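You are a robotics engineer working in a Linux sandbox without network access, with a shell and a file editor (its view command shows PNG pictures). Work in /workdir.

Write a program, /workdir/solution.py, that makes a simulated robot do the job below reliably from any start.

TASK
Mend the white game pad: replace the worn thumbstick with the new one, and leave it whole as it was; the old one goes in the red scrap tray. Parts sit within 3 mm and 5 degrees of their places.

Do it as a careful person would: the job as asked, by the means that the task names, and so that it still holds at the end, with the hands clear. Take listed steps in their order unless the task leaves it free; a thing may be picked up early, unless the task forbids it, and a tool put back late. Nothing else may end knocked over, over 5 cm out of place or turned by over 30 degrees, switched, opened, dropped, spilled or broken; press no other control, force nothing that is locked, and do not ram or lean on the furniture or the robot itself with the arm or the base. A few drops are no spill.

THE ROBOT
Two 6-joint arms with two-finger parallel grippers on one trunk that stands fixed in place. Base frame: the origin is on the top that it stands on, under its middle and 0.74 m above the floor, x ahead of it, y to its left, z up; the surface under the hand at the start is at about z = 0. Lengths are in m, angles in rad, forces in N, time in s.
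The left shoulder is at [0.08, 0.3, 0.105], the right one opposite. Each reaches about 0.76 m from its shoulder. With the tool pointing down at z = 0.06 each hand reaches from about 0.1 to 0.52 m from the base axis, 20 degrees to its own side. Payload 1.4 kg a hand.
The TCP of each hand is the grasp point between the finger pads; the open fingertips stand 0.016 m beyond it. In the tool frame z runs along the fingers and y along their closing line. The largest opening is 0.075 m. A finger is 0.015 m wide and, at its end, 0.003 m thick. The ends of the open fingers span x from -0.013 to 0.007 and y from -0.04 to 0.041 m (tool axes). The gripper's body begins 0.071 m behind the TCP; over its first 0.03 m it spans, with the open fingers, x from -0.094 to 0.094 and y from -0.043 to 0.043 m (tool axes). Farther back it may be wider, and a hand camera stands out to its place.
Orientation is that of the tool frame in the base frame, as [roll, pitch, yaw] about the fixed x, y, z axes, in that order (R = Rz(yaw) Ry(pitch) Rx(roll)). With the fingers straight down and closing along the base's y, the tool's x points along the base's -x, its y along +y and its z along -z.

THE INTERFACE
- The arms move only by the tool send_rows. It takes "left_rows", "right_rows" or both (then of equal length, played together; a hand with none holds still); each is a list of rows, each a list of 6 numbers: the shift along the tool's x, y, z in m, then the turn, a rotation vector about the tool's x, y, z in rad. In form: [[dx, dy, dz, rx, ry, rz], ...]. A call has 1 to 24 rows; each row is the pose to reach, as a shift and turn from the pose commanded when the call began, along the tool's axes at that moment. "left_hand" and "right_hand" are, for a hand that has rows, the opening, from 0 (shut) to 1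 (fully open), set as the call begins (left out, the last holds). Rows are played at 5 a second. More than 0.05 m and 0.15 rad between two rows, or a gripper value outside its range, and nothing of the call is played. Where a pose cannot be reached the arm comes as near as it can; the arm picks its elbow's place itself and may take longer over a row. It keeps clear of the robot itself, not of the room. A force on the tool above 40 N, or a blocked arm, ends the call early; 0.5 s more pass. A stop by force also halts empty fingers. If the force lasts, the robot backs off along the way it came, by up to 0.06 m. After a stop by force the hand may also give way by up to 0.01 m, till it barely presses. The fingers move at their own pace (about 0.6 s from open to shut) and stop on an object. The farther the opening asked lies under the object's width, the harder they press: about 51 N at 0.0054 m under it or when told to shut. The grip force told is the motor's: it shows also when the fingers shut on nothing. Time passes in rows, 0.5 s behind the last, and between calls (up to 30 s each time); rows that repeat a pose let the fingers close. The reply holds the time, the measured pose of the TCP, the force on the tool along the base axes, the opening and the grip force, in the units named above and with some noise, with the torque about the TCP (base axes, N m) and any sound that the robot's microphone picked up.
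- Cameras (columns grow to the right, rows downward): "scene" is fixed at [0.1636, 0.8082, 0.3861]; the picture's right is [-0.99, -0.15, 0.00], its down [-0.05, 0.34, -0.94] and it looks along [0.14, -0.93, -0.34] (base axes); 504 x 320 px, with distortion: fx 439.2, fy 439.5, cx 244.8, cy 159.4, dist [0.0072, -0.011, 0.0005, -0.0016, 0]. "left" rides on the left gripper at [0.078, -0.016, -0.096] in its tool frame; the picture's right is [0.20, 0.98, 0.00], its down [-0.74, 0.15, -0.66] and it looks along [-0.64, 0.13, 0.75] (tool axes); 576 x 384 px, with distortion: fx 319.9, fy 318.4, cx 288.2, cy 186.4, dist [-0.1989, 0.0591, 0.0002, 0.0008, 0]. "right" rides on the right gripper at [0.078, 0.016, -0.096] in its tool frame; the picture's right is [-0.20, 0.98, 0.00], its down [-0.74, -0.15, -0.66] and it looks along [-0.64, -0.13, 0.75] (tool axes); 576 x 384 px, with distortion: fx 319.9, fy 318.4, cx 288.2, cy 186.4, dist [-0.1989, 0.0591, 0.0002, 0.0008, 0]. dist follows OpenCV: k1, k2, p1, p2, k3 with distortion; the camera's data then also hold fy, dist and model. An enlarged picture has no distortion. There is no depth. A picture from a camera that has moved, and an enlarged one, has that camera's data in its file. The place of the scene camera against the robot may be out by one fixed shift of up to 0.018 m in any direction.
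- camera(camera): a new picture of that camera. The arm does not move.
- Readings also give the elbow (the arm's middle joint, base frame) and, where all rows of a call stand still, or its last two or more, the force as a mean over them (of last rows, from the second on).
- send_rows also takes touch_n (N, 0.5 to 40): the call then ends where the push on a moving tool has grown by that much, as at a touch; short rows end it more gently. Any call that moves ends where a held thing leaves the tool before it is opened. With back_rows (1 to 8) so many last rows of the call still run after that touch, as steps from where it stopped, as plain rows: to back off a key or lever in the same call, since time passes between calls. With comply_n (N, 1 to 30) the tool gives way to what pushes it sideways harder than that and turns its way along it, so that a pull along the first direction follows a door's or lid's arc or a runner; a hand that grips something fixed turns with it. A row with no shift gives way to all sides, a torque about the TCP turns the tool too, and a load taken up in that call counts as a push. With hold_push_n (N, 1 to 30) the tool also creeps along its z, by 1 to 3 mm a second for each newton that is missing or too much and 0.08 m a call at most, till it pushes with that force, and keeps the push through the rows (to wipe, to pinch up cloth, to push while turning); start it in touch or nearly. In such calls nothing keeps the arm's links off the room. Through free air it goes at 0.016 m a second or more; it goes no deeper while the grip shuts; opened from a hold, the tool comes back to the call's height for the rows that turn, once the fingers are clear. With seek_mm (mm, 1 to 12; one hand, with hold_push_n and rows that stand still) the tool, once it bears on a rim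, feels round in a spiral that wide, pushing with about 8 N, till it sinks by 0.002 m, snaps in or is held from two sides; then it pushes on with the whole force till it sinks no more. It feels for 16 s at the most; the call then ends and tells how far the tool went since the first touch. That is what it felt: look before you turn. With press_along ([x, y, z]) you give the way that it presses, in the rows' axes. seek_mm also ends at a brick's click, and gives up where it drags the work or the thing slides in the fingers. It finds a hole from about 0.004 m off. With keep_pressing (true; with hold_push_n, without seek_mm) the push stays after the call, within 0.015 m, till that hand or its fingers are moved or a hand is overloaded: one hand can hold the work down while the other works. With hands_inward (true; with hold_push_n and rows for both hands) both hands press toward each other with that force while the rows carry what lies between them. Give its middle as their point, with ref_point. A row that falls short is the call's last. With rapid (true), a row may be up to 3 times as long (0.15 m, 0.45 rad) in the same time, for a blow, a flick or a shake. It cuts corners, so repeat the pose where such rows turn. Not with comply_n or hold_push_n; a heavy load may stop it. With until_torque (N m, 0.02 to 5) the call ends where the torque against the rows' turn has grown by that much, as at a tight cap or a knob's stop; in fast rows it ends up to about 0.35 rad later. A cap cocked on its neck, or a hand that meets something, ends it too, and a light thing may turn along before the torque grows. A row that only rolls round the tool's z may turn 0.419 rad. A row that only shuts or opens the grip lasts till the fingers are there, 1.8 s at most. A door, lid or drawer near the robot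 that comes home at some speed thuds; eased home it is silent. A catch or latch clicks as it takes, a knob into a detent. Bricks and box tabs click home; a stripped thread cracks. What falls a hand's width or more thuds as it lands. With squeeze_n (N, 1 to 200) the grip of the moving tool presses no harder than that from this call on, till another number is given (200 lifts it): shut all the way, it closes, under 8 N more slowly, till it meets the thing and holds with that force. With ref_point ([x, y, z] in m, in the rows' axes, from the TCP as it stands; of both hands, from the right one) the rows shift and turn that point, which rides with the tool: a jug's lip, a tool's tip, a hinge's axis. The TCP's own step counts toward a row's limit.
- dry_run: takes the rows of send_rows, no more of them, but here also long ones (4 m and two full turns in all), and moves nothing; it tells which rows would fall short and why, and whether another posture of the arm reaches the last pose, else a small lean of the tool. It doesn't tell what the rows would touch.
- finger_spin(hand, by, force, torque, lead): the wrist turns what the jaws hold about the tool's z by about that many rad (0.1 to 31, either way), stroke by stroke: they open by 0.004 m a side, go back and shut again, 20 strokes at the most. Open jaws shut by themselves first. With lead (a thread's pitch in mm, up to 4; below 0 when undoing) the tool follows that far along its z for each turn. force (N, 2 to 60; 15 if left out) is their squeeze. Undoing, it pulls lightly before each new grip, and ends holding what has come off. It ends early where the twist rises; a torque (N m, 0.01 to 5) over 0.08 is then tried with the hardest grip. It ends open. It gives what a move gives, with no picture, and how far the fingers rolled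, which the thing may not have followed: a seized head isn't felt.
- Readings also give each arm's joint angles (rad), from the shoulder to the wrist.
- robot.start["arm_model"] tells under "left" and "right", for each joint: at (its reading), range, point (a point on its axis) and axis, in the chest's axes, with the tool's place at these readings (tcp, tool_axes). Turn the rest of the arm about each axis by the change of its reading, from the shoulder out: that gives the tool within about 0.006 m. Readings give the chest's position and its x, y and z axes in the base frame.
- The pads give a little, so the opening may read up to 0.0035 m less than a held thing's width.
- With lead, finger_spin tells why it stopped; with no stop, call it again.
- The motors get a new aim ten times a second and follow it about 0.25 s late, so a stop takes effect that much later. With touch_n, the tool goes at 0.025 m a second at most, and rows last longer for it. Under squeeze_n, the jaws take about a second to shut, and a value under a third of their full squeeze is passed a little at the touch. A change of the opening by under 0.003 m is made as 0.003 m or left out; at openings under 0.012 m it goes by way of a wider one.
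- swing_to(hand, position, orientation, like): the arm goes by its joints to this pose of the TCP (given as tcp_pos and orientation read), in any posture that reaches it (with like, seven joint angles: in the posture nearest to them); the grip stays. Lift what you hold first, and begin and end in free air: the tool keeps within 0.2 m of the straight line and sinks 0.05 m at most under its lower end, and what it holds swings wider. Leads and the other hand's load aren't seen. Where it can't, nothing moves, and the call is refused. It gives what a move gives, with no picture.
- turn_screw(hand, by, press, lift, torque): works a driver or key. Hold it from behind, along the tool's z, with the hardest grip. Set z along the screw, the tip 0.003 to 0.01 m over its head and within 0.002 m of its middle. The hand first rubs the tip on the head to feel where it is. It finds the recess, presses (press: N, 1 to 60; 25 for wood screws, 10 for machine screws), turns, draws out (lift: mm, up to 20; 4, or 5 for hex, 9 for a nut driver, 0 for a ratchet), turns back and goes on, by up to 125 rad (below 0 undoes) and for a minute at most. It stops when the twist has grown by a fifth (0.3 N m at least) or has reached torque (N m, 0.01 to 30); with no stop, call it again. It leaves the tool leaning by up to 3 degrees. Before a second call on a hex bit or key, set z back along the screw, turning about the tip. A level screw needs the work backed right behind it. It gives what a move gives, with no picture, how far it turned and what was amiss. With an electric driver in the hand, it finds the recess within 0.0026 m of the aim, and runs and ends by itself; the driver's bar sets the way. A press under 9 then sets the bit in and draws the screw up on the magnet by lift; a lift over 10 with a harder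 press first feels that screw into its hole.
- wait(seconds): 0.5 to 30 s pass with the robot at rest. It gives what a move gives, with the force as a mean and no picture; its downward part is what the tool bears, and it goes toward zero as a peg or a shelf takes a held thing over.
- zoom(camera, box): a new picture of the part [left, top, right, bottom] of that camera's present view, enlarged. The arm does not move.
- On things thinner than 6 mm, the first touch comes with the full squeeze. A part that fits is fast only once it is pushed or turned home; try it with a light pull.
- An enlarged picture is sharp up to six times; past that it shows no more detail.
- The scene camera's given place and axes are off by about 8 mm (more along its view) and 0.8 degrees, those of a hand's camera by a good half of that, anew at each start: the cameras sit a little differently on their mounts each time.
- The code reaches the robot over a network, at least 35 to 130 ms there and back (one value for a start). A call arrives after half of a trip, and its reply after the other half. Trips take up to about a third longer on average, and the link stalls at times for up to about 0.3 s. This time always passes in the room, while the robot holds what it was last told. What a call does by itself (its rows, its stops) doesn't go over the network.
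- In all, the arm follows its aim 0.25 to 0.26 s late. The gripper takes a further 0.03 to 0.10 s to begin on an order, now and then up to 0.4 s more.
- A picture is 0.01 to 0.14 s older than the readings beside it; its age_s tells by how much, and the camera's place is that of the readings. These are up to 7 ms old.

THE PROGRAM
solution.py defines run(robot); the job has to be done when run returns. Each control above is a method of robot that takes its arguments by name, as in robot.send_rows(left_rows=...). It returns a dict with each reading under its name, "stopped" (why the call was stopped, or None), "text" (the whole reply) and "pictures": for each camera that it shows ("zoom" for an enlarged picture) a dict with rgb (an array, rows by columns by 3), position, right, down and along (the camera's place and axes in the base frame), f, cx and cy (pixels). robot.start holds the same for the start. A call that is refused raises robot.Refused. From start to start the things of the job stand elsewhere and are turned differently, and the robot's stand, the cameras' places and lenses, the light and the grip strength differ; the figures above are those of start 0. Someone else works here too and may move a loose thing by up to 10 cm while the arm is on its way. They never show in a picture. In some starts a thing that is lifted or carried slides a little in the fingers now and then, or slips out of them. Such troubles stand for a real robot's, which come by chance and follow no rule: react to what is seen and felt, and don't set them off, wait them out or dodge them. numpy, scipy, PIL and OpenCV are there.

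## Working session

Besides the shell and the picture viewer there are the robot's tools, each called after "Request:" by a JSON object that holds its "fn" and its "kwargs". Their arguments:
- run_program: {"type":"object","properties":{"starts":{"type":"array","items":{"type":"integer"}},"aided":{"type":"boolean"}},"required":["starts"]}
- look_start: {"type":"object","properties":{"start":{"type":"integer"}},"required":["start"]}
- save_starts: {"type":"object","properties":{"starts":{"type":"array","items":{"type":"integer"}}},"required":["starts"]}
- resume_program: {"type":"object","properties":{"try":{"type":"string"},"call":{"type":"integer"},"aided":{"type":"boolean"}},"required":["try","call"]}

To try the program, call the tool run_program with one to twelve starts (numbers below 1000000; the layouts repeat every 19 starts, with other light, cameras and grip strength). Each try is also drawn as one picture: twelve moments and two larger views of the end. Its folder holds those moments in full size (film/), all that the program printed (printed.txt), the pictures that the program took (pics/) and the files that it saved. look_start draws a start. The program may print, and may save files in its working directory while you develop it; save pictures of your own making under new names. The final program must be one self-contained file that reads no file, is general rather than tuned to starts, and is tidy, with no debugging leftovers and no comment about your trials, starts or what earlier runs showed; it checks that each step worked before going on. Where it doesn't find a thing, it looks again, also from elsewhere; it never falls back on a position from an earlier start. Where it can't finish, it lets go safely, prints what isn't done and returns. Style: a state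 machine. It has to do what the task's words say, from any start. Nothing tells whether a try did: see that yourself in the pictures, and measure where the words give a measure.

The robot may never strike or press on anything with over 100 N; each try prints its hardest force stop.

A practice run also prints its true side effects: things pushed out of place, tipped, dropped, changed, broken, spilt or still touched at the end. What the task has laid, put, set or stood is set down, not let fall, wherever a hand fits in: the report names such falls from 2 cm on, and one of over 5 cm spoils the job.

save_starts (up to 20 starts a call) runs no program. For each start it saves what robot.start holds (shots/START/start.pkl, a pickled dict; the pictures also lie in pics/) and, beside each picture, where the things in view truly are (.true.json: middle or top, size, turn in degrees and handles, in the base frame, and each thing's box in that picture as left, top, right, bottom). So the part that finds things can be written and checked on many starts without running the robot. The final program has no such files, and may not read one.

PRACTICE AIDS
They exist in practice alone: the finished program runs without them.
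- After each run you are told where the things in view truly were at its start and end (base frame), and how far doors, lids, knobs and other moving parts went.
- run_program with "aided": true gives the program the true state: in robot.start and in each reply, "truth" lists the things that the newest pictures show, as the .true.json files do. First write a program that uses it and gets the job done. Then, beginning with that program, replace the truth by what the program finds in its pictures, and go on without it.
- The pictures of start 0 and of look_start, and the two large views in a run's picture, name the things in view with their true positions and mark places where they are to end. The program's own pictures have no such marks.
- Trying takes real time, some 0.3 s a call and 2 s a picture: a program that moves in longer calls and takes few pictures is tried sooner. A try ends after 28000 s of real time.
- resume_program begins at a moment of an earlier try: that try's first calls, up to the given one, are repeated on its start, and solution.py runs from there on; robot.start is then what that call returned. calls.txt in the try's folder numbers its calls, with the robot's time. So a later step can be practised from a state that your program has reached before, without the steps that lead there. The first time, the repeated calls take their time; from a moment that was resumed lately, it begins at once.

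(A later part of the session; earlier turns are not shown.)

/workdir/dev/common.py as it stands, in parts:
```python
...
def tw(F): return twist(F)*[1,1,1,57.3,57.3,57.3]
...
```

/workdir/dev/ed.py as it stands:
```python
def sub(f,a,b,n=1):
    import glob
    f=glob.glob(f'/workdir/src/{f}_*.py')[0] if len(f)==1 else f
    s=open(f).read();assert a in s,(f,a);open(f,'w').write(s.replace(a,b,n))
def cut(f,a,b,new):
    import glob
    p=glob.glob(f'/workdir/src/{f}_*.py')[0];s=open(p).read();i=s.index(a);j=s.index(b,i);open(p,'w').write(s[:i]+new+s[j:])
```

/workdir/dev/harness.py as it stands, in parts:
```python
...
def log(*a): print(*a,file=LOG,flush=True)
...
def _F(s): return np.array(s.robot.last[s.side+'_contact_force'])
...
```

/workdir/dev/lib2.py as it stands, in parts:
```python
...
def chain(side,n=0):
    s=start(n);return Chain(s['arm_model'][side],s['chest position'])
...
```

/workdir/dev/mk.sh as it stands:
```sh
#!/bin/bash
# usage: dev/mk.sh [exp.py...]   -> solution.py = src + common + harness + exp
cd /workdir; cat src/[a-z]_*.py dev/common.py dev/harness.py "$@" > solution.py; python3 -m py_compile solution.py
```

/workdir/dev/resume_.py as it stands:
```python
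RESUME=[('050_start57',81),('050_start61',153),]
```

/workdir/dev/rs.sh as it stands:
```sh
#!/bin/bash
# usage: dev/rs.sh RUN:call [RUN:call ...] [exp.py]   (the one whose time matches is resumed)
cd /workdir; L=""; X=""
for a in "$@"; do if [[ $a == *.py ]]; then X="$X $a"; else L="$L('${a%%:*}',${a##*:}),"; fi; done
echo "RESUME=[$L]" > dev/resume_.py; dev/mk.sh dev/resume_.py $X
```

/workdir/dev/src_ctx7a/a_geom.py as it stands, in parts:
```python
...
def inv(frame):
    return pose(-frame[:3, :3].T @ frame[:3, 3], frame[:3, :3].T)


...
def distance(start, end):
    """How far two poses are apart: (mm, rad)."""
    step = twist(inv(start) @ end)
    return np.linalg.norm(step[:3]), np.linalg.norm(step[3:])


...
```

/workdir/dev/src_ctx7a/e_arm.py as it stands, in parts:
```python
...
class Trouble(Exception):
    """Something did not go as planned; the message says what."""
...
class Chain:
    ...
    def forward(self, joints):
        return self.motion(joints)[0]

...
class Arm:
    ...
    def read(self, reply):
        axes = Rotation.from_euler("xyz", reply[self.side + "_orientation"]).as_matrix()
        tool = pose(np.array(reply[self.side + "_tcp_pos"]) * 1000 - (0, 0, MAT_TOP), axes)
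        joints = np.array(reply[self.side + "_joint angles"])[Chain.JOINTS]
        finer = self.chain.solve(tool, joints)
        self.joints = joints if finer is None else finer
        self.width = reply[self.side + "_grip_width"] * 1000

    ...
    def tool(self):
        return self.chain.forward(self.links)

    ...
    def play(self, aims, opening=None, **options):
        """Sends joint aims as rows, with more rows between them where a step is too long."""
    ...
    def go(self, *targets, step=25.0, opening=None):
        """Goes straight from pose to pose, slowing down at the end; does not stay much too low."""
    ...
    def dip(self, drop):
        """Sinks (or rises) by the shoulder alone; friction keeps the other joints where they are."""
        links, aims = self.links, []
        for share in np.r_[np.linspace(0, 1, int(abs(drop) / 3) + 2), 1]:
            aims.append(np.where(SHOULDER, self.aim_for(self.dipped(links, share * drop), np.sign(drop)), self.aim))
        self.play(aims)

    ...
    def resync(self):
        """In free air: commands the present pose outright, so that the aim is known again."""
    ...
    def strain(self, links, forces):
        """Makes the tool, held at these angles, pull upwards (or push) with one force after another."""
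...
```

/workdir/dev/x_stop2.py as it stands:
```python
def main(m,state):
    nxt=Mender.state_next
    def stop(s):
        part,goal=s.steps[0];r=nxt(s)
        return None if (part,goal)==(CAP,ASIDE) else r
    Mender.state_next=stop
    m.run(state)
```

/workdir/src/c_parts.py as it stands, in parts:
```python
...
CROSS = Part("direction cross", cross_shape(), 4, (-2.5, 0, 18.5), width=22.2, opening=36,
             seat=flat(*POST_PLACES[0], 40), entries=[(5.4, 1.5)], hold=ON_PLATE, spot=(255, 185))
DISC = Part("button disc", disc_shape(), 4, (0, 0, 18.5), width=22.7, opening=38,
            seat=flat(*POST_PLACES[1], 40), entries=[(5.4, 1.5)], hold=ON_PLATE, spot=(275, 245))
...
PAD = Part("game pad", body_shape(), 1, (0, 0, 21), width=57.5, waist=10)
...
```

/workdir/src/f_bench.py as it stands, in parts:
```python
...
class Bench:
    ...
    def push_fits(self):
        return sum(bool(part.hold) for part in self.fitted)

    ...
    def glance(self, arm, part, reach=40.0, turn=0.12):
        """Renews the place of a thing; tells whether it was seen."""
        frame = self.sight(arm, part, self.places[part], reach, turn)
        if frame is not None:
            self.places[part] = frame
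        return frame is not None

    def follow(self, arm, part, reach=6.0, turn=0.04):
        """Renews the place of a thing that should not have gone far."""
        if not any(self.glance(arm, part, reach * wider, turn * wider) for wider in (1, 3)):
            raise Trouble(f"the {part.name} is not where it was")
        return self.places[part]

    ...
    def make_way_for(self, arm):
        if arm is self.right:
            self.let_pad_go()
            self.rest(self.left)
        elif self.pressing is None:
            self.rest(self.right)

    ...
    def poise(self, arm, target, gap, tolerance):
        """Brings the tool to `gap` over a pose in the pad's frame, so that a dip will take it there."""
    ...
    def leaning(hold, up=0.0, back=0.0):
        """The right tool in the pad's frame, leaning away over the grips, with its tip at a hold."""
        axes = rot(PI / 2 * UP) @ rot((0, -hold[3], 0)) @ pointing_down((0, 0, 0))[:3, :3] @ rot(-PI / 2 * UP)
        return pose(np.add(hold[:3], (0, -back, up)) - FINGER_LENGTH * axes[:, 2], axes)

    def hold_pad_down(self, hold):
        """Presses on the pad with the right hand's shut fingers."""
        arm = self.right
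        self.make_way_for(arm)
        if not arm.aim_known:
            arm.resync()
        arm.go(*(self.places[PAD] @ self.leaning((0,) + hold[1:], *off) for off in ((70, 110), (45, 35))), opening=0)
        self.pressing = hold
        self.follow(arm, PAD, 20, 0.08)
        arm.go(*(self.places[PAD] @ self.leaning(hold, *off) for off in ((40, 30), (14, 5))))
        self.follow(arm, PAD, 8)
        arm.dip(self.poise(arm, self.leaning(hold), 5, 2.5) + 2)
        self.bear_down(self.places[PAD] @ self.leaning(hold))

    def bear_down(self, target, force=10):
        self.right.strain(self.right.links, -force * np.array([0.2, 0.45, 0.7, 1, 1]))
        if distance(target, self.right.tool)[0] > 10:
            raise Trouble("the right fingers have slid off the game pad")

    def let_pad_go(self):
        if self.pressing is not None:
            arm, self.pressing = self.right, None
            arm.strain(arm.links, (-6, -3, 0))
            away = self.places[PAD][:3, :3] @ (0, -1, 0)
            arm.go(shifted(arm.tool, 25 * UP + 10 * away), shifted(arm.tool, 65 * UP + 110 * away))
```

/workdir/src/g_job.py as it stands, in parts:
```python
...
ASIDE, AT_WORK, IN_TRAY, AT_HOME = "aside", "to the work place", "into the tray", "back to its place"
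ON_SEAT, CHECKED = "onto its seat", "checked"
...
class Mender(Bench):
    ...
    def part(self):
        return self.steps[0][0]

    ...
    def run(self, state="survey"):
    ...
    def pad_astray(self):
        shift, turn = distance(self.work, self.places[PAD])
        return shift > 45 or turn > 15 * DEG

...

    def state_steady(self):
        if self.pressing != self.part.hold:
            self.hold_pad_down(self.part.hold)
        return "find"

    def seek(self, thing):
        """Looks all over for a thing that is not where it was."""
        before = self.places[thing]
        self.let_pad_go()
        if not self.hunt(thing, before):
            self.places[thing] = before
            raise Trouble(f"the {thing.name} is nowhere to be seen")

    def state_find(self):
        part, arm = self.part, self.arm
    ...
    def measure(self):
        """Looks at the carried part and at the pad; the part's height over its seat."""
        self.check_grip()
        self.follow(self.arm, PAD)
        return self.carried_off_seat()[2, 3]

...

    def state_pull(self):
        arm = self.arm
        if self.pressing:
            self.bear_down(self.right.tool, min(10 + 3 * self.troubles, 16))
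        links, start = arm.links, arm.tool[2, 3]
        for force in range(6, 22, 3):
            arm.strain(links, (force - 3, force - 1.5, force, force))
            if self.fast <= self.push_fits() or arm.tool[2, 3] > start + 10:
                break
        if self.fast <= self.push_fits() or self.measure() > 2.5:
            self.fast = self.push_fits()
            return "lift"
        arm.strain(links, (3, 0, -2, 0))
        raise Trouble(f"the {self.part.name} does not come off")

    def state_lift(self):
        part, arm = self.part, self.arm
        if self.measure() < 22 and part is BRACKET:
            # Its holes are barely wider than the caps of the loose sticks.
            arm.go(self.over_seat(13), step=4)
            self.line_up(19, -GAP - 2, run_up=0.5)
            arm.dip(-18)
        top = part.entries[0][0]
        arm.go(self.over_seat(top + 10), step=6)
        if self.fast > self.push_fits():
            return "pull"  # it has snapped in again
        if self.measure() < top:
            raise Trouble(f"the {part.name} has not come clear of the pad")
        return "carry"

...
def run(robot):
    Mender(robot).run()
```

```bash
cd /workdir && python3 dev/lg.py 040_start31 36 135 -v | cut -c1-120
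```

```text
040_start31
#41 l pad 0.78 len 82 d [-1.2 2.2 2.5 0.2 0.6 0.2]
[41] NEXT t=89
PRINT Done: game pad to the work place
[41] PLAN ('direction cross', 'aside') t=89 real=164
way left [285. 105. 40. -35. 0.] -> [250. 185. 0. -35. 0.] True
[41] FIND t=89
#43 l pad 0.78 len 78 d [2.4 5.7 1.5 0. -0.1 0.1]
[43] STEADY t=91
#47 r pad 0.69 len 75 d [-0. -3.6 1.1 1. 0.6 -4.7]
#49 r pad 0.66 len 64 d [-1.1 -1.4 -0.3 0. -0. -0.]
from z 48.8
dip 4 z 43.8 [0.4 -0.5 3.8]
strain right -10.0 [3.9 37.5 6.2 -7.1 0.7 -1.1] [-2.4 1. 6.3]
[52] GRASP t=110
land [-1.3 0.4 1.2 0.2 0.1 0.2] sag [-0. -4. -2. 5. -3. 2.]
#54 l pad 0.77 len 62 d [0.3 -1.1 -0.8 -0. -0. -0.2]
land [-0.6 1. -0.1 -0.2 -0.3 0.1] sag [0. -2. -3. 7. -5. 2.]
#56 l pad 0.77 len 63 d [0.4 0.2 0.3 -0. -0.1 0.1]
grip (0, 45) w 22.0
[57] PULL t=118
strain left 6 [0.2 0.8 -3.8 0.1 -0.5 -0.1] [4.9 -3.9 -3.4]
strain left 9 [4.1 0.7 -5.8 -0. 0.4 -0.1] [2.3 -1.6 -4.5]
#60 l cross 0.70 len 65 d [0.6 0.2 -0.8 -0.4 -0.3 -0.2]
#61 l pad 0.60 len 37 d [-4.9 0.9 3.3 -0. -0.3 0.1]
MEASURE [0.9 0.7 1.9 -0.3 0.6 -0.1]
PRINT Trouble in state 'pull': the direction cross does not come off
[61] RECOVER t=121
strain right 0 [-0.1 -0.5 1.1 0.3 0.2 0.1] [-0.4 -0.5 -0.9]
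[63] UNLOAD t=126
grip (36,) w 36.1
[65] LOCATE t=129
#69 l pad 0.74 len 73 d [-0.4 0.7 -2.4 0. 0.4 -0.1]
#70 l cross 0.70 len 96 d [0.1 -0. -0.3 -0.5 -0. -0.]
OFF direction cross [0.1 -0. -0.3 -0.5 -0. -0.]
[70] PLAN ('direction cross', 'aside') t=140 real=225
way left [289. 110. 40. -35. 0.] -> [250. 185. 0. -35. 0.] True
[70] FIND t=140
#72 l pad 0.79 len 72 d [-0.4 -0.4 -0.6 -0. 0.1 -0.1]
[72] STEADY t=142
#76 r pad 0.69 len 45 d [-5.6 -1.5 2.6 0.2 0.7 -3.5]
#78 r pad 0.68 len 45 d [-0.5 -1.6 -0.9 -0.2 -0. -0.1]
from z 42.2
dip 4 z 37.0 [-1.8 0.6 4.2]
strain right -10.0 [-2.6 2. 1.4 -0.1 0.1 -0.5] [-2.2 -7.1 10.9]
[81] GRASP t=160
land [0.5 -0.2 1.9 -0. 0.3 -0.3] sag [0. -4. -5. 9. -5. -0.]
#83 l pad 0.78 len 60 d [0.4 -0.2 -0.9 -0. -0. -0.]
grip (0, 45) w 22.0
[84] PULL t=165
strain left 6 [0.1 0.3 -0.9 -0.2 0. -0.] [3.5 -3.6 -4.5]
call 86 send_rows ['heard: pop'] None
strain left 9 [1.9 1.4 -10.3 0. -1.1 -0.2] [0.7 0.9 -3.]
#87 l cross 0.70 len 65 d [0.2 -0. -0.3 -0.9 -0.1 -0.6]
#88 l pad 0.82 len 40 d [0.2 1.2 0.9 0. -0.1 0.]
MEASURE [-1.4 -0.1 9.7 -1. -1.1 -0.5]
[88] LIFT t=168
#89 l cross 0.71 len 65 d [0. -0. -0.1 -0.3 -0.1 -0.1]
#90 l pad 0.82 len 40 d [-0.1 0. 0. 0. 0. -0.]
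MEASURE [-1.3 -0.2 9.6 -1.3 -1.2 -0.6]
#92 l cross 0.71 len 65 d [-0. 0. 0. -0.2 0. -0.1]
#93 l pad 0.82 len 42 d [-0.6 -0.4 -0.4 0.1 0.1 -0.2]
MEASURE [-2.7 -0.7 16.4 -0.5 0.6 0.4]
[93] CARRY t=171
#95 l cross 0.72 len 65 d [-0. 0. 0. 0.1 -0.1 -0.]
[95] SET_DOWN t=174
from z 23.2
dip 8 z 18.6 [-3.4 0.7 8.1]
strain left 0 [0.2 1.1 -0.4 -0. 0.2 -0.2] [-1. 0.3 -0.1]
grip (36,) w 36.1
#101 l cross 0.65 len 100 d [-0.6 0.6 2. 0. -0. 0.7]
[101] NEXT t=183
PRINT Done: direction cross aside
[101] PLAN ('button disc', 'aside') t=183 real=283
way left [372. 51. 40. -36. 0.] -> [245. 240. 0. -35. 0.] True
[101] FIND t=183
strain right 0 [3.9 -1.9 0.5 0.4 1.1 0.2] [-1.6 0.3 1.9]
#107 l pad 0.82 len 53 d [0.2 -9.6 -6.7 -0.2 -0.4 -0.5]
[107] STEADY t=199
#111 r pad 0.66 len 76 d [6. 4.3 -1.4 -0. -0.7 -4.2]
#113 r pad 0.65 len 66 d [-0.7 -1.3 -0.9 -0.1 -0.1 0.1]
from z 45.9
dip 4 z 41.5 [0.1 -1.1 4.3]
strain right -10.0 [1.9 34.8 6. -6.5 0.4 -1.4] [0.4 0. 6.5]
[116] GRASP t=218
land [-0.7 -0.3 -3.5 0.1 -0.1 0.] sag [0. -5. 1. 3. -4. 0.]
#118 l pad 0.85 len 52 d [-0. -1. -0.3 -0.1 -0.1 0.]
land [0.3 0.5 2.1 -0. -0. 0.2] sag [1. -4. -4. 7. -4. 2.]
#120 l pad 0.84 len 51 d [-0.2 -0.2 -0. -0.1 -0. -0.]
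land [0.8 0.1 -1.7 -0. -0.2 0.1] sag [0. 0. -7. 8. -5. 3.]
#122 l pad 0.85 len 52 d [-0.1 0.3 0.1 -0. -0.1 0.]
land [-0.5 -0.1 -2.7 -0. -0.5 -0.3] sag [1. 4. -7. 9. -5. 1.]
#124 l pad 0.85 len 52 d [0.5 -0.1 -0. -0. -0. 0.]
land [-0.6 -1. 1.1 0. -0.2 0.] sag [-0. 4. -10. 12. -5. -0.]
#126 l pad 0.85 len 52 d [0.2 -0.2 -0.2 -0. 0. -0.1]
grip (0, 45) w 22.4
[127] PULL t=236
strain left 6 [0.3 0.2 -1.3 -0.2 0.1 -0.] [3.4 -1.8 -1.9]
strain left 9 [-0.2 1. -5.9 -0. -0.5 -0.2] [1.9 -0.8 -4.2]
#130 l disc 0.78 len 69 d [0.6 -0. -0.7 -0. -1.5 -0.1]
#131 l pad 0.79 len 42 d [0.7 -0.3 4.5 -0. -0.9 0.]
MEASURE [0.3 -0.1 0.2 -0. -1.2 -0.1]
PRINT Trouble in state 'pull': the button disc does not come off
[131] RECOVER t=238
strain right 0 [1. -0.2 0.6 0.3 0.3 0.2] [0.5 0.9 0.1]
[133] UNLOAD t=243
grip (38,) w 37.6
[135] LOCATE t=247
```

```bash
cd /workdir && cat > dev/x_tw.py <<'E'
def main(m,state):
    arm=m.left
    m.bear_down(m.right.tool)
    links=arm.links
    arm.strain(links,(3,4.5,6,6))
    base=arm.aim.copy()
    for name,j,amps in (('twist',5,(0.05,0.1,0.16)),('rockA',4,(0.03,0.06)),('rockB',3,(0.03,0.06))):
        for a in amps:
            for s in (1,-1):
                d=np.eye(6)[j]*a*s
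                arm.play([base+d*0.5,base+d,base+d])
                log(name,a*s,tw(inv(arm.chain.forward(links))@arm.tool).round(1),_F(arm),arm.robot.last['left_torque'])
                if m.fast<=m.push_fits(): 
                    m.measure();return
        arm.play([base,base]);m.measure()
E
dev/rs.sh 050_start57:81 dev/x_tw.py
```

```text
(no output)
```

Request:
{"fn": "resume_program", "kwargs": {"try": "050_start57", "call": 81}}

```text
start 57: the program ran to its end; ended at 200 s after 25 calls; force stops 0; side effects: gamepad plate is still touched; gamepad keys is still touched; picture: runs/053_start57/film.png
truly, at the start (base frame, m): game pad body middle [0.262, 0.23, 0.029], turned -82.0 degrees; thumbstick middle [0.281, 0.206, 0.041], turned -82.0 degrees; face plate middle [0.285, 0.233, 0.033], turned -82.0 degrees; direction cross middle [0.287, 0.285, 0.051], turned -82.0 degrees; button disc middle [0.301, 0.184, 0.052], turned -82.0 degrees; worn thumbstick middle [0.274, 0.258, 0.041], turned -82.0 degrees; red scrap tray middle [0.305, -0.14, 0.019], turned -90.0 degrees; beige work mat middle [0.305, 0.115, 0.003], turned -90.0 degrees; game pad leaflet middle [0.589, 0.149, 0.133], turned -93.0 degrees; white usb plug middle [0.386, 0.6, 0.006], turned -180.0 degrees; white usb plug middle [0.424, 0.6, 0.006], turned 180.0 degrees; black video plug middle [0.349, 0.6, 0.006], turned 180.0 degrees; blue usb plug middle [0.461, 0.6, 0.006], turned -180.0 degrees; blue usb plug middle [0.499, 0.6, 0.006], turned 180.0 degrees
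truly, at the end (base frame, m): game pad body middle [0.318, 0.066, 0.029], turned -34.0 degrees; thumbstick middle [0.225, -0.045, 0.027], turned -90.0 degrees; thumbstick middle [0.349, 0.065, 0.041], turned -34.0 degrees; stick bracket middle [0.33, 0.083, 0.029], turned -34.0 degrees; face plate middle [0.331, 0.085, 0.033], turned -34.0 degrees; direction cross middle [0.256, 0.195, 0.011], turned -34.0 degrees; button disc middle [0.378, 0.064, 0.052], turned -36.0 degrees; worn thumbstick middle [0.306, 0.094, 0.041], turned -34.0 degrees; beige work mat middle [0.305, 0.115, 0.003], turned -90.0 degrees; red scrap tray middle [0.305, -0.14, 0.019], turned -90.0 degrees; game pad leaflet middle [0.589, 0.149, 0.133], turned -93.0 degrees
```

```bash
cd /workdir && python3 dev/lg.py $(ls runs | tail -1) 0 999 -v | cut -c1-130
```

```text
053_start57
resumed ('050_start57', 81)
strain right -10.0 [-0.1 -0.5 1.4 0.4 0. 0.] [-2.5 -3.2 11.]
call 83 send_rows ['heard: snap'] None
strain left 6 [0.1 -1.5 -1.4 -0.1 -0.2 0.3] [5.8 -3.9 -4.4]
twist 0.05 [0.5 -1.4 -1.3 -0.3 -0. -1.3] [2.3 -1. -5.5] [-0.17, 0.05, -0.07]
twist -0.05 [0.1 0.5 -1. 0.1 -0.1 1.6] [3.5 -3.1 -4.] [0.05, -0.14, 0.11]
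twist 0.1 [0.4 0. -1. -0.5 -0.2 -4.1] [3.2 -0.4 -5.1] [-0.18, 0.09, -0.07]
twist -0.1 [0.4 1. -1.1 0.2 -0.2 4.3] [1.5 -2.6 -4.9] [0.06, -0.15, 0.12]
twist 0.16 [-0.4 -0. -1.2 -0.8 -0.2 -7.4] [6.7 -1.2 -4.] [-0.27, 0.08, -0.13]
twist -0.16 [0.2 1.2 -1.2 0.4 -0.1 7.7] [2.7 -3.7 -4.3] [0.2, -0.18, 0.1]
INHAND disc 0.63 [0. 0.1 -0.2 0.3 -0.8 -0.2]
#92 l pad 0.74 len 45 d [0.5 1.7 0.7 0.1 -0.1 0.5]
MEASURE [0.2 -0.4 0.1 0.4 -0.9 -2.4]
rockA 0.03 [-0.1 0.6 -0.5 -0.3 -0.1 1.2] [4.1 -3.2 -4.] [-0.12, 0.14, -0.09]
rockA -0.03 [0.3 -0.7 -0.3 -0.2 -0.1 1.3] [3. -0.9 -6.] [0.05, -0.05, -0.06]
rockA 0.06 [0.2 0.1 -0.3 -0.6 -0.1 1.2] [2.1 -1.8 -4.] [-0.19, 0.06, -0.07]
rockA -0.06 [0.4 -1.6 -0.5 0.2 -0.1 1.1] [2. 0. -6.7] [0.15, -0.13, -0.04]
INHAND disc 0.61 [0. 0. -0. 0.1 0.1 -0.1]
#99 l pad 0.73 len 45 d [-0.5 -1. 0.3 -0. 0. 0.1]
MEASURE [0.2 -0.3 0. 0.2 -0.7 -1.7]
rockB 0.03 [0.3 -0.5 -0.2 -0. -0.1 1.1] [6.9 -4.7 -4.2] [0.0, 0.08, -0.05]
rockB -0.03 [-0.1 0. -0.1 -0. -0.2 1.] [1.9 -1. -4.4] [0.0, 0.07, -0.04]
rockB 0.06 [0.5 0.3 -0.6 0. -0. 0.9] [5. -2.3 -5.9] [-0.14, -0.05, -0.06]
rockB -0.06 [-0.3 0.5 0.1 -0.1 -0.2 0.9] [2.5 -1.2 -5.1] [0.07, 0.08, -0.05]
INHAND disc 0.63 [0. 0. -0. -0. -0. 0.]
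#106 l pad 0.74 len 45 d [0.1 1. 0. 0. 0. 0.3]
MEASURE [0.2 -0.4 0.1 0.2 -0.9 -1.7]
```

```bash
cd /workdir && cat > dev/x_re.py <<'E'
def main(m,state):
    m.steps=[(CROSS,ON_SEAT),(CROSS,ASIDE),(DISC,ASIDE),(DISC,ON_SEAT),(DISC,ASIDE)]
    Mender.state_recover=lambda s:None
    Mender.state_finish=lambda s:None
    m.run('plan')
E
dev/rs.sh 050_start57:70 dev/x_re.py
```

```text
(no output)
```

Request:
{"fn": "resume_program", "kwargs": {"try": "050_start57", "call": 70}}

```text
start 57: the program ran to its end; ended at 304 s after 88 calls; force stops 0; side effects: gamepad plate is still touched; gamepad cross is still touched; picture: runs/054_start57/film.png
truly, at the start (base frame, m): game pad body middle [0.262, 0.23, 0.029], turned -82.0 degrees; thumbstick middle [0.281, 0.206, 0.041], turned -82.0 degrees; face plate middle [0.285, 0.233, 0.033], turned -82.0 degrees; direction cross middle [0.287, 0.285, 0.051], turned -82.0 degrees; button disc middle [0.301, 0.184, 0.052], turned -82.0 degrees; worn thumbstick middle [0.274, 0.258, 0.041], turned -82.0 degrees; red scrap tray middle [0.305, -0.14, 0.019], turned -90.0 degrees; beige work mat middle [0.305, 0.115, 0.003], turned -90.0 degrees; game pad leaflet middle [0.589, 0.149, 0.133], turned -93.0 degrees; white usb plug middle [0.386, 0.6, 0.006], turned -180.0 degrees; white usb plug middle [0.424, 0.6, 0.006], turned 180.0 degrees; black video plug middle [0.349, 0.6, 0.006], turned 180.0 degrees; blue usb plug middle [0.461, 0.6, 0.006], turned -180.0 degrees; blue usb plug middle [0.499, 0.6, 0.006], turned 180.0 degrees
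truly, at the end (base frame, m): game pad body middle [0.318, 0.069, 0.034], turned -35.0 degrees; thumbstick middle [0.225, -0.045, 0.027], turned -90.0 degrees; thumbstick middle [0.349, 0.067, 0.045], turned -35.0 degrees; stick bracket middle [0.33, 0.085, 0.034], turned -35.0 degrees; face plate middle [0.332, 0.087, 0.038], turned -35.0 degrees; direction cross middle [0.296, 0.123, 0.059], turned -36.0 degrees; button disc middle [0.379, 0.065, 0.054], turned -35.0 degrees; worn thumbstick middle [0.307, 0.097, 0.047], turned -35.0 degrees; beige work mat middle [0.305, 0.115, 0.003], turned -90.0 degrees; game pad leaflet middle [0.589, 0.149, 0.133], turned -93.0 degrees
Done: direction cross onto its seat
Trouble in state 'lift': the direction cross has not come clear of the pad
```

```bash
cd /workdir && python3 dev/lg.py $(ls runs | tail -1) 0 999 -v | cut -c1-130 | grep "heard\|strain\|PRINT\|MEASURE\|OFF\|PULL"
```

```text
strain right 0 [1.3 -2.6 0.5 0.6 0.5 -0.3] [0.3 0.7 -0.6]
MEASURE [0.2 0. 8.9 -0.6 -0.4 -0.5]
MEASURE [1. -0.2 9.1 -0.5 -1. -0.1]
MEASURE [0.8 0.3 -0.7 -0.3 0.4 -0.1]
strain left 0 [0.1 1.2 -0.2 -0. 0.1 -0.2] [0.9 -0.3 2.5]
OFF direction cross [0.5 -0.2 0.9]
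strain left -6 [-0.2 0.4 0.1 0. -0. -0.1] [-3.4 2.5 4.8]
strain left -10 [-0.2 -0.5 0.7 -0.1 0.1 0.1] [-3. 2.2 9.5]
strain left -14 [-0. 0.6 1.4 0. 0.2 -0.1] [-3.3 2.2 13.2]
call 118 send_rows ['heard: snap'] None
strain left -18 [-0.7 0.1 2.6 0.1 0.4 -0.1] [-3.2 1.7 16.9]
strain left 0.0 [-0.5 -0.3 0.8 -0.1 0.4 0.1] [2.7 -2.1 1.5]
OFF direction cross [0. -0.3 0.8]
PRINT Done: direction cross onto its seat
strain right -10.0 [-1.7 1. 2.1 0.1 -0.3 0.2] [-2.9 -3.7 9.9]
[142] PULL t=286
strain right -10.0 [-1.2 -0.5 1.1 0.2 -0.1 0.] [-3.4 -4.2 11.6]
strain left 6 [-0.1 0.6 -0.8 -0. 0. -0.1] [4.4 -2.6 -4.9]
strain left 9 [-0. 0.7 -1.1 -0. -0. -0.1] [4.6 -2.6 -5.3]
strain left 12 [-0.3 2. -2.3 -0.2 -0.3 -0.2] [6.3 -2.6 -8.1]
strain left 15 [-0.3 1.8 -3. -0.2 -0.3 -0.2] [3.3 -1.9 -10.5]
strain left 18 [-1. 2.4 -6.1 -0.5 -1. -0.] [2.4 -1.4 -11.8]
strain left 21 [-1.1 3.4 -9.1 -0.7 -1.5 -0.2] [3.2 -1.8 -14.2]
MEASURE [1.4 0.6 3. 0.2 3.6 0.6]
MEASURE [1.8 0.3 2.5 0.3 3.4 0.6]
MEASURE [2.5 0.5 1.2 0.6 2.6 -0.2]
PRINT Trouble in state 'lift': the direction cross has not come clear of the pad
```

```bash
cd /workdir && cat > dev/x_tw.py <<'E'
def main(m,state):
    arm=m.left;r=m.right
    m.bear_down(r.tool,12)
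    links=arm.links;rl=r.links
    for force in range(9,40,3):
        try:
            h=min(max(force*1.0,12),24)
            r.strain(rl,(-h+1,-h))
            arm.strain(links,(force-1.5,force,force))
        except Trouble as t:
            log('T',t);break
        if m.fast<=m.push_fits(): break
    m.measure()
E
dev/rs.sh 054_start57:142 dev/x_tw.py
```

```text
(no output)
```

Request:
{"fn": "resume_program", "kwargs": {"try": "054_start57", "call": 142}}

```text
start 57: the program ran to its end; ended at 298 s after 12 calls; force stops 0; side effects: gamepad plate is still touched; gamepad cross is still touched; picture: runs/055_start57/film.png
truly, at the start (base frame, m): game pad body middle [0.262, 0.23, 0.029], turned -82.0 degrees; thumbstick middle [0.281, 0.206, 0.041], turned -82.0 degrees; face plate middle [0.285, 0.233, 0.033], turned -82.0 degrees; direction cross middle [0.287, 0.285, 0.051], turned -82.0 degrees; button disc middle [0.301, 0.184, 0.052], turned -82.0 degrees; worn thumbstick middle [0.274, 0.258, 0.041], turned -82.0 degrees; red scrap tray middle [0.305, -0.14, 0.019], turned -90.0 degrees; beige work mat middle [0.305, 0.115, 0.003], turned -90.0 degrees; game pad leaflet middle [0.589, 0.149, 0.133], turned -93.0 degrees; white usb plug middle [0.386, 0.6, 0.006], turned -180.0 degrees; white usb plug middle [0.424, 0.6, 0.006], turned 180.0 degrees; black video plug middle [0.349, 0.6, 0.006], turned 180.0 degrees; blue usb plug middle [0.461, 0.6, 0.006], turned -180.0 degrees; blue usb plug middle [0.499, 0.6, 0.006], turned 180.0 degrees
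truly, at the end (base frame, m): game pad body middle [0.317, 0.066, 0.029], turned -35.0 degrees; thumbstick middle [0.225, -0.045, 0.027], turned -90.0 degrees; thumbstick middle [0.348, 0.064, 0.041], turned -35.0 degrees; stick bracket middle [0.329, 0.082, 0.029], turned -35.0 degrees; face plate middle [0.33, 0.084, 0.033], turned -35.0 degrees; direction cross middle [0.293, 0.121, 0.079], turned -34.0 degrees; button disc middle [0.377, 0.062, 0.052], turned -35.0 degrees; worn thumbstick middle [0.305, 0.094, 0.041], turned -35.0 degrees; beige work mat middle [0.305, 0.115, 0.003], turned -90.0 degrees; game pad leaflet middle [0.589, 0.149, 0.133], turned -93.0 degrees
```

```bash
cd /workdir && python3 dev/lg.py $(ls runs | tail -1) 0 999 -v | cut -c1-160
```

```text
055_start57
resumed ('054_start57', 142)
strain right -12.0 [-2.3 1. 1.4 -0. -0.3 -0.] [-2.8 -4.1 12.2]
strain right -12 [0.7 -0.7 1.1 0.3 -0. 0.1] [-2.2 -5.1 12.7]
strain left 9 [-0.1 1.1 -1.2 -0. -0. -0.1] [5.1 -3.8 -5.6]
strain right -12.0 [0.5 -0.8 1.3 0.4 0.1 0.1] [-2.4 -4.5 12.8]
strain left 12 [-0.2 1.9 -1.7 -0.2 -0.1 -0.2] [5.8 -3.7 -7.9]
strain right -15.0 [0.3 0.5 1.7 0.1 -0.1 0.2] [-2.4 -5.5 14.9]
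strain left 15 [-0.2 1.4 -2.1 -0.2 -0.1 -0.] [5.1 -1.9 -10.6]
strain right -18.0 [-0.2 3.9 2.9 -0.3 -0.2 0.3] [-1.4 -2.1 16.7]
strain left 18 [-0.4 1.3 -3.1 -0.3 -0.3 -0.1] [5.9 -2.5 -12.2]
call 152 send_rows ['heard: pop'] stopped in row 2 (right hand): the arm was blocked; the commanded pose is now the measured one
T the right arm was stopped: stopped in row 2 (right hand): the arm was blocked; the commanded pose is now the measured one
INHAND cross 0.65 [0.3 0. -0.5 -0.6 0.4 -0.4]
#154 l pad 0.68 len 54 d [1. 0.9 1.4 0. -0.2 -0.4]
MEASURE [0.3 0.2 27.7 -0.8 -3.4 0.]
```

```bash
cd /workdir && cat > dev/e_8d.py <<'E'
exec(open('dev/ed.py').read())
cut('g','    def state_steady','    def seek','''    def state_steady(self):
        hold = self.part.hold
        if self.pressing != hold:
            self.reach_for_pad(hold)
            if not any(self.glance(self.right, PAD, *limits) for limits in ((20, 0.08), (60, 0.24))):
                self.seek(PAD)
                return "plan"
            if self.pad_astray():
                self.let_pad_go()
                return "plan"
            self.hold_pad_down()
        return "find"

''')
cut('g','    def state_pull','    def state_lift','''    def state_pull(self):
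        """Pulls harder and harder, with the pad held down as hard, until the part pops off."""
        arm = self.arm
        links, start, holding = arm.links, arm.tool[2, 3], self.right.links
        for force in range(6, 28, 3):
            if self.pressing and force in (6, 12, 15, 18):
                self.bear_down(holding, max(force, HOLD_DOWN))
            arm.strain(links, (force - 3, force - 1.5, force, force))
            if self.fast <= self.push_fits() or arm.tool[2, 3] > start + 10:
                break
        if self.fast <= self.push_fits() or self.measure() > 7:
            self.fast = self.push_fits()
            if self.pressing and force > 12:
                self.bear_down(holding)
            return "lift"
        arm.strain(links, (3, 0, -2, 0))
        raise Trouble(f"the {self.part.name} does not come off")

''')
cut('f','    def hold_pad_down','    def let_pad_go','''    def reach_for_pad(self, hold):
        """Brings the right hand's shut fingers near enough to the pad for a good look."""
        arm = self.right
        self.make_way_for(arm)
        if not arm.aim_known:
            arm.resync()
        arm.go(*(self.places[PAD] @ self.leaning((0,) + hold[1:], *off) for off in ((70, 110), (45, 35))), opening=0)
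        self.pressing = hold

    def hold_pad_down(self):
        """Sets those fingers on the pad and presses."""
        arm, hold = self.right, self.pressing
        arm.go(*(self.places[PAD] @ self.leaning(hold, *off) for off in ((40, 30), (14, 5))))
        self.follow(arm, PAD, 8)
        arm.dip(self.poise(arm, self.leaning(hold), 5, 2.5) + 2)
        self.bear_down(arm.links, HOLD_DOWN)

    def bear_down(self, links, force=HOLD_DOWN):
        self.right.strain(links, -force * np.array([0.2, 0.45, 0.7, 1, 1]))
        if distance(self.places[PAD] @ self.leaning(self.pressing), self.right.tool)[0] > 12:
            raise Trouble("the right fingers have slid off the game pad")

''')
E
sed -n '/def bear_down/,/def let_pad_go/p' src/f_bench.py
```

```text
    def bear_down(self, target, force=10):
        self.right.strain(self.right.links, -force * np.array([0.2, 0.45, 0.7, 1, 1]))
        if distance(target, self.right.tool)[0] > 10:
            raise Trouble("the right fingers have slid off the game pad")

    def let_pad_go(self):
```

```bash
cd /workdir && python3 - <<'E'
s=open('dev/e_8d.py').read()
s=s.replace('''        links, start, holding = arm.links, arm.tool[2, 3], self.right.links
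        for force in range(6, 28, 3):
            if self.pressing and force in (6, 12, 15, 18):
                self.bear_down(holding, max(force, HOLD_DOWN))
''','''        links, start = arm.links, arm.tool[2, 3]
        for force in range(6, 28, 3):
            if self.pressing and force != 9:
                self.bear_down(np.clip(force, *HOLD_DOWN))
''').replace('''            if self.pressing and force > 12:
                self.bear_down(holding)
''','').replace('self.bear_down(arm.links, HOLD_DOWN)','self.bear_down(2, 4.5, 7, HOLD_DOWN[0])').replace('''    def bear_down(self, links, force=HOLD_DOWN):
        self.right.strain(links, -force * np.array([0.2, 0.45, 0.7, 1, 1]))
        if distance(self.places[PAD] @ self.leaning(self.pressing), self.right.tool)[0] > 12:
''','''    def bear_down(self, *forces):
        before = self.right.tool
        self.right.strain(self.right.links, -np.r_[forces, forces[-1]])
        if distance(before, self.right.tool)[0] > 10:
''').replace("if self.pressing and force != 9:","if self.pressing:")
s+='''sub('f','LOOSE = spread','HOLD_DOWN = 10, 18  # the least and the most force with which the pad is held down\\nLOOSE = spread')\n'''
open('dev/e_8d.py','w').write(s)
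E
python3 dev/e_8d.py; dev/rs.sh 050_start57:81 dev/x_stop2.py
```

```text
(no output)
```

Request:
{"fn": "resume_program", "kwargs": {"try": "050_start57", "call": 81}}

```text
start 57: the program ran to its end; ended at 316 s after 96 calls; force stops 0; side effects: gamepad body is still touched; picture: runs/056_start57/film.png
truly, at the start (base frame, m): game pad body middle [0.262, 0.23, 0.029], turned -82.0 degrees; thumbstick middle [0.281, 0.206, 0.041], turned -82.0 degrees; face plate middle [0.285, 0.233, 0.033], turned -82.0 degrees; direction cross middle [0.287, 0.285, 0.051], turned -82.0 degrees; button disc middle [0.301, 0.184, 0.052], turned -82.0 degrees; worn thumbstick middle [0.274, 0.258, 0.041], turned -82.0 degrees; red scrap tray middle [0.305, -0.14, 0.019], turned -90.0 degrees; beige work mat middle [0.305, 0.115, 0.003], turned -90.0 degrees; game pad leaflet middle [0.589, 0.149, 0.133], turned -93.0 degrees; white usb plug middle [0.386, 0.6, 0.006], turned -180.0 degrees; white usb plug middle [0.424, 0.6, 0.006], turned 180.0 degrees; black video plug middle [0.349, 0.6, 0.006], turned 180.0 degrees; blue usb plug middle [0.461, 0.6, 0.006], turned -180.0 degrees; blue usb plug middle [0.499, 0.6, 0.006], turned 180.0 degrees
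truly, at the end (base frame, m): game pad body middle [0.319, 0.069, 0.029], turned -33.0 degrees; thumbstick middle [0.349, 0.068, 0.041], turned -33.0 degrees; stick bracket middle [0.33, 0.086, 0.029], turned -33.0 degrees; lock cap middle [0.278, 0.303, 0.01], turned -35.0 degrees; face plate middle [0.372, 0.197, 0.019], turned -34.0 degrees; direction cross middle [0.256, 0.195, 0.011], turned -34.0 degrees; button disc middle [0.275, 0.252, 0.011], turned -34.0 degrees; worn thumbstick middle [0.306, 0.096, 0.041], turned -33.0 degrees; red scrap tray top [0.305, -0.14, 0.01], turned -90.0 degrees; beige work mat middle [0.305, 0.115, 0.003], turned -90.0 degrees; red scrap tray middle [0.305, -0.14, 0.019], turned -90.0 degrees; black video plug middle [0.311, 0.6, 0.006], turned -180.0 degrees; yellow network plug middle [0.236, 0.598, 0.007], turned -180.0 degrees; black video plug middle [0.349, 0.6, 0.006], turned 180.0 degrees; green audio plug middle [0.199, 0.598, 0.006], turned 180.0 degrees; white usb plug middle [0.386, 0.6, 0.006], turned -180.0 degrees
Done: button disc aside
Done: face plate aside
Done: lock cap aside
```

```bash
cd /workdir && python3 dev/lg.py $(ls runs | tail -1) 0 999 -v | cut -c1-160 | grep "heard\|strain\|PRINT\|MEASURE\|OFF\|PULL"
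```

```text
[81] PULL t=175
strain right -10 [0.2 -0.8 1.2 0.3 0. 0.] [-2.5 -6.6 10.6]
call 83 send_rows ['heard: snap'] None
strain left 6 [-0.1 -1.4 -1.3 -0.1 -0.1 0.3] [5.2 -3.8 -3.4]
strain right -10 [-0.3 -0.6 1.6 0.5 0.1 0.] [-3.2 -4.4 10.8]
strain left 9 [0.2 -0.5 -1.5 -0.1 -0.1 0.1] [5.9 -3.2 -5.6]
strain right -12 [-0.5 0.3 1.8 0.3 -0.1 0.1] [-2. -3.8 13.3]
strain left 12 [0.7 0. -2.3 -0.3 -0.1 0.1] [2. -1.1 -9.5]
strain right -15 [-2. 1.3 1.7 0.1 -0.2 0.1] [-3.3 -4.4 16.9]
strain left 15 [0.6 0.3 -3. -0.4 -0.1 0.1] [5.2 -2.8 -10.8]
strain right -18 [-1.8 4.5 2.7 -0.5 -0.2 0.1] [-3.4 -4.2 19.6]
strain left 18 [1. 1.6 -3.6 -0.5 -0.2 -0.] [4.1 -1.5 -14.2]
strain right -18 [-0.4 -0.3 1. 0.4 0.1 -0.] [-3.4 -6.3 19.6]
strain left 21 [1.3 3.2 -4.4 -0.7 -0.2 -0.2] [3.6 -1.9 -16.3]
strain right -18 [0.1 -1.1 1. 0.4 0.1 0.] [-3.3 -5.7 19.6]
strain left 24 [1.9 5.1 -6.1 -0.7 -0.2 -0.4] [4.9 -1.2 -16.9]
strain right -18 [-0.8 -1. 0.7 0.4 -0. -0.] [-3.7 -6.5 20.]
call 97 send_rows ['heard: pop'] None
strain left 27 [6.5 5.4 -68. -0.4 -6.9 -0.4] [-0.6 1.1 -0.5]
MEASURE [-2.9 -0.8 65.9 -0.1 -8.9 -1.6]
MEASURE [2.8 0.3 17.1 0.1 -0.7 0.1]
strain left 0 [0.6 0.4 -0.9 -0.1 0.1 -0.1] [-0.7 -0.7 1.3]
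PRINT Done: button disc aside
strain right 0 [5.5 -11.3 -0.7 2.3 1.4 -0.3] [0.5 -0.2 0.5]
strain right -10.0 [-2.3 0.9 1.8 0.1 -0.5 0.2] [-1.7 -5. 9.9]
[132] PULL t=256
strain right -10 [0.6 -1.4 1.6 0.3 0.2 0.] [-1.7 -3.5 9.3]
strain left 6 [-0.1 0. -0.9 -0.2 -0. -0.] [5.9 -2.9 -3.5]
strain right -10 [-1.4 -1.1 3.1 0.6 -0. 0.1] [0.3 -2.1 7.3]
call 136 send_rows ['heard: pop'] None
strain left 9 [-1.3 -0.1 -12.8 0.1 -2. -0.] [0.9 0. -1.4]
MEASURE [2.4 -0.3 11.8 0.2 -1.8 0.]
MEASURE [-0.1 -0.2 27. 0.1 -0.2 -0.1]
strain left 0 [0. -0.2 -0.4 -0. 0. -0.] [-1.2 1.4 0.2]
PRINT Done: face plate aside
[158] PULL t=294
strain right -10 [-0.8 -0.8 3.9 0.3 -0.1 0.1] [-1. -0.5 8.4]
strain left 6 [0.6 -0.2 -3.9 0.4 0.1 -0.] [5.8 -4.2 -5.]
strain right -10 [-1.1 -1.1 3.5 0.6 -0.1 0.2] [0.1 -3.7 8.7]
call 162 send_rows ['heard: pop'] None
strain left 9 [2. -2.2 -16. 2.5 0.2 0.1] [0.1 0. -3.8]
MEASURE [2.8 -0.1 14.5 -0.9 -2.6 0.3]
MEASURE [0.8 -0.3 16. -0. 0.1 0.1]
strain left 0 [0.4 -0.9 -0.3 0.2 0.1 0.2] [0.9 -0.2 2.]
PRINT Done: lock cap aside
```

```bash
cd /workdir && cat > dev/e_8e.py <<'E'
exec(open('dev/ed.py').read())
sub('g','''        links, start = arm.links, arm.tool[2, 3]
        for force in range(6, 28, 3):
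            if self.pressing:
                self.bear_down(np.clip(force, *HOLD_DOWN))
''','''        links, start, holding = arm.links, arm.tool[2, 3], self.right.links
        for force in range(6, 34, 3):
            if self.pressing:
                self.bear_down(holding, np.clip(force, *HOLD_DOWN))
''')
sub('f','self.bear_down(2, 4.5,','self.bear_down(arm.links, 2, 4.5,')
sub('f','''    def bear_down(self, *forces):
        before = self.right.tool
        self.right.strain(self.right.links, -np.r_[forces, forces[-1]])
        if distance(before, self.right.tool)[0] > 10:
''','''    def bear_down(self, links, *forces):
        self.right.strain(links, -np.r_[forces, forces[-1]])
        if distance(self.right.chain.forward(links), self.right.tool)[0] > 12:
''')
E
python3 dev/e_8e.py; awk 'length>120{print FILENAME":"FNR": "length}' src/*.py; sed -n 268,280p src/f_bench.py
```

```text
src/d_view.py:82: 122
src/f_bench.py:327: 131
            arm.resync()
        start, points, clearance = arm.tool, hand_points(max(arm.width, opening or 0)), EMPTY_CLEARANCE
        if arm is self.holder:
            load = np.vstack([self.carried.plan(), self.carried.corners()])
            points, clearance = np.vstack([points, apply(self.in_hand, load)]), CLEARANCE
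        # The hand turns the way that its wrist allows, which need not be the short one.
        swing = (arm.nearly(target) - arm.links) @ arm.chain.motion(arm.links)[1][5]
        unturned = pose(target[:3, 3], rot(-swing * UP) @ target[:3, :3])
        shift, turn = distance(start, unturned)
        poses = []
        for share in np.linspace(0, 1, int(max(shift / 25, (turn + abs(swing)) / 0.11)) + 2):
            tool = between(start, unturned, share)
            poses.append(pose(tool[:3, 3], rot(share * swing * UP) @ tool[:3, :3]))
```

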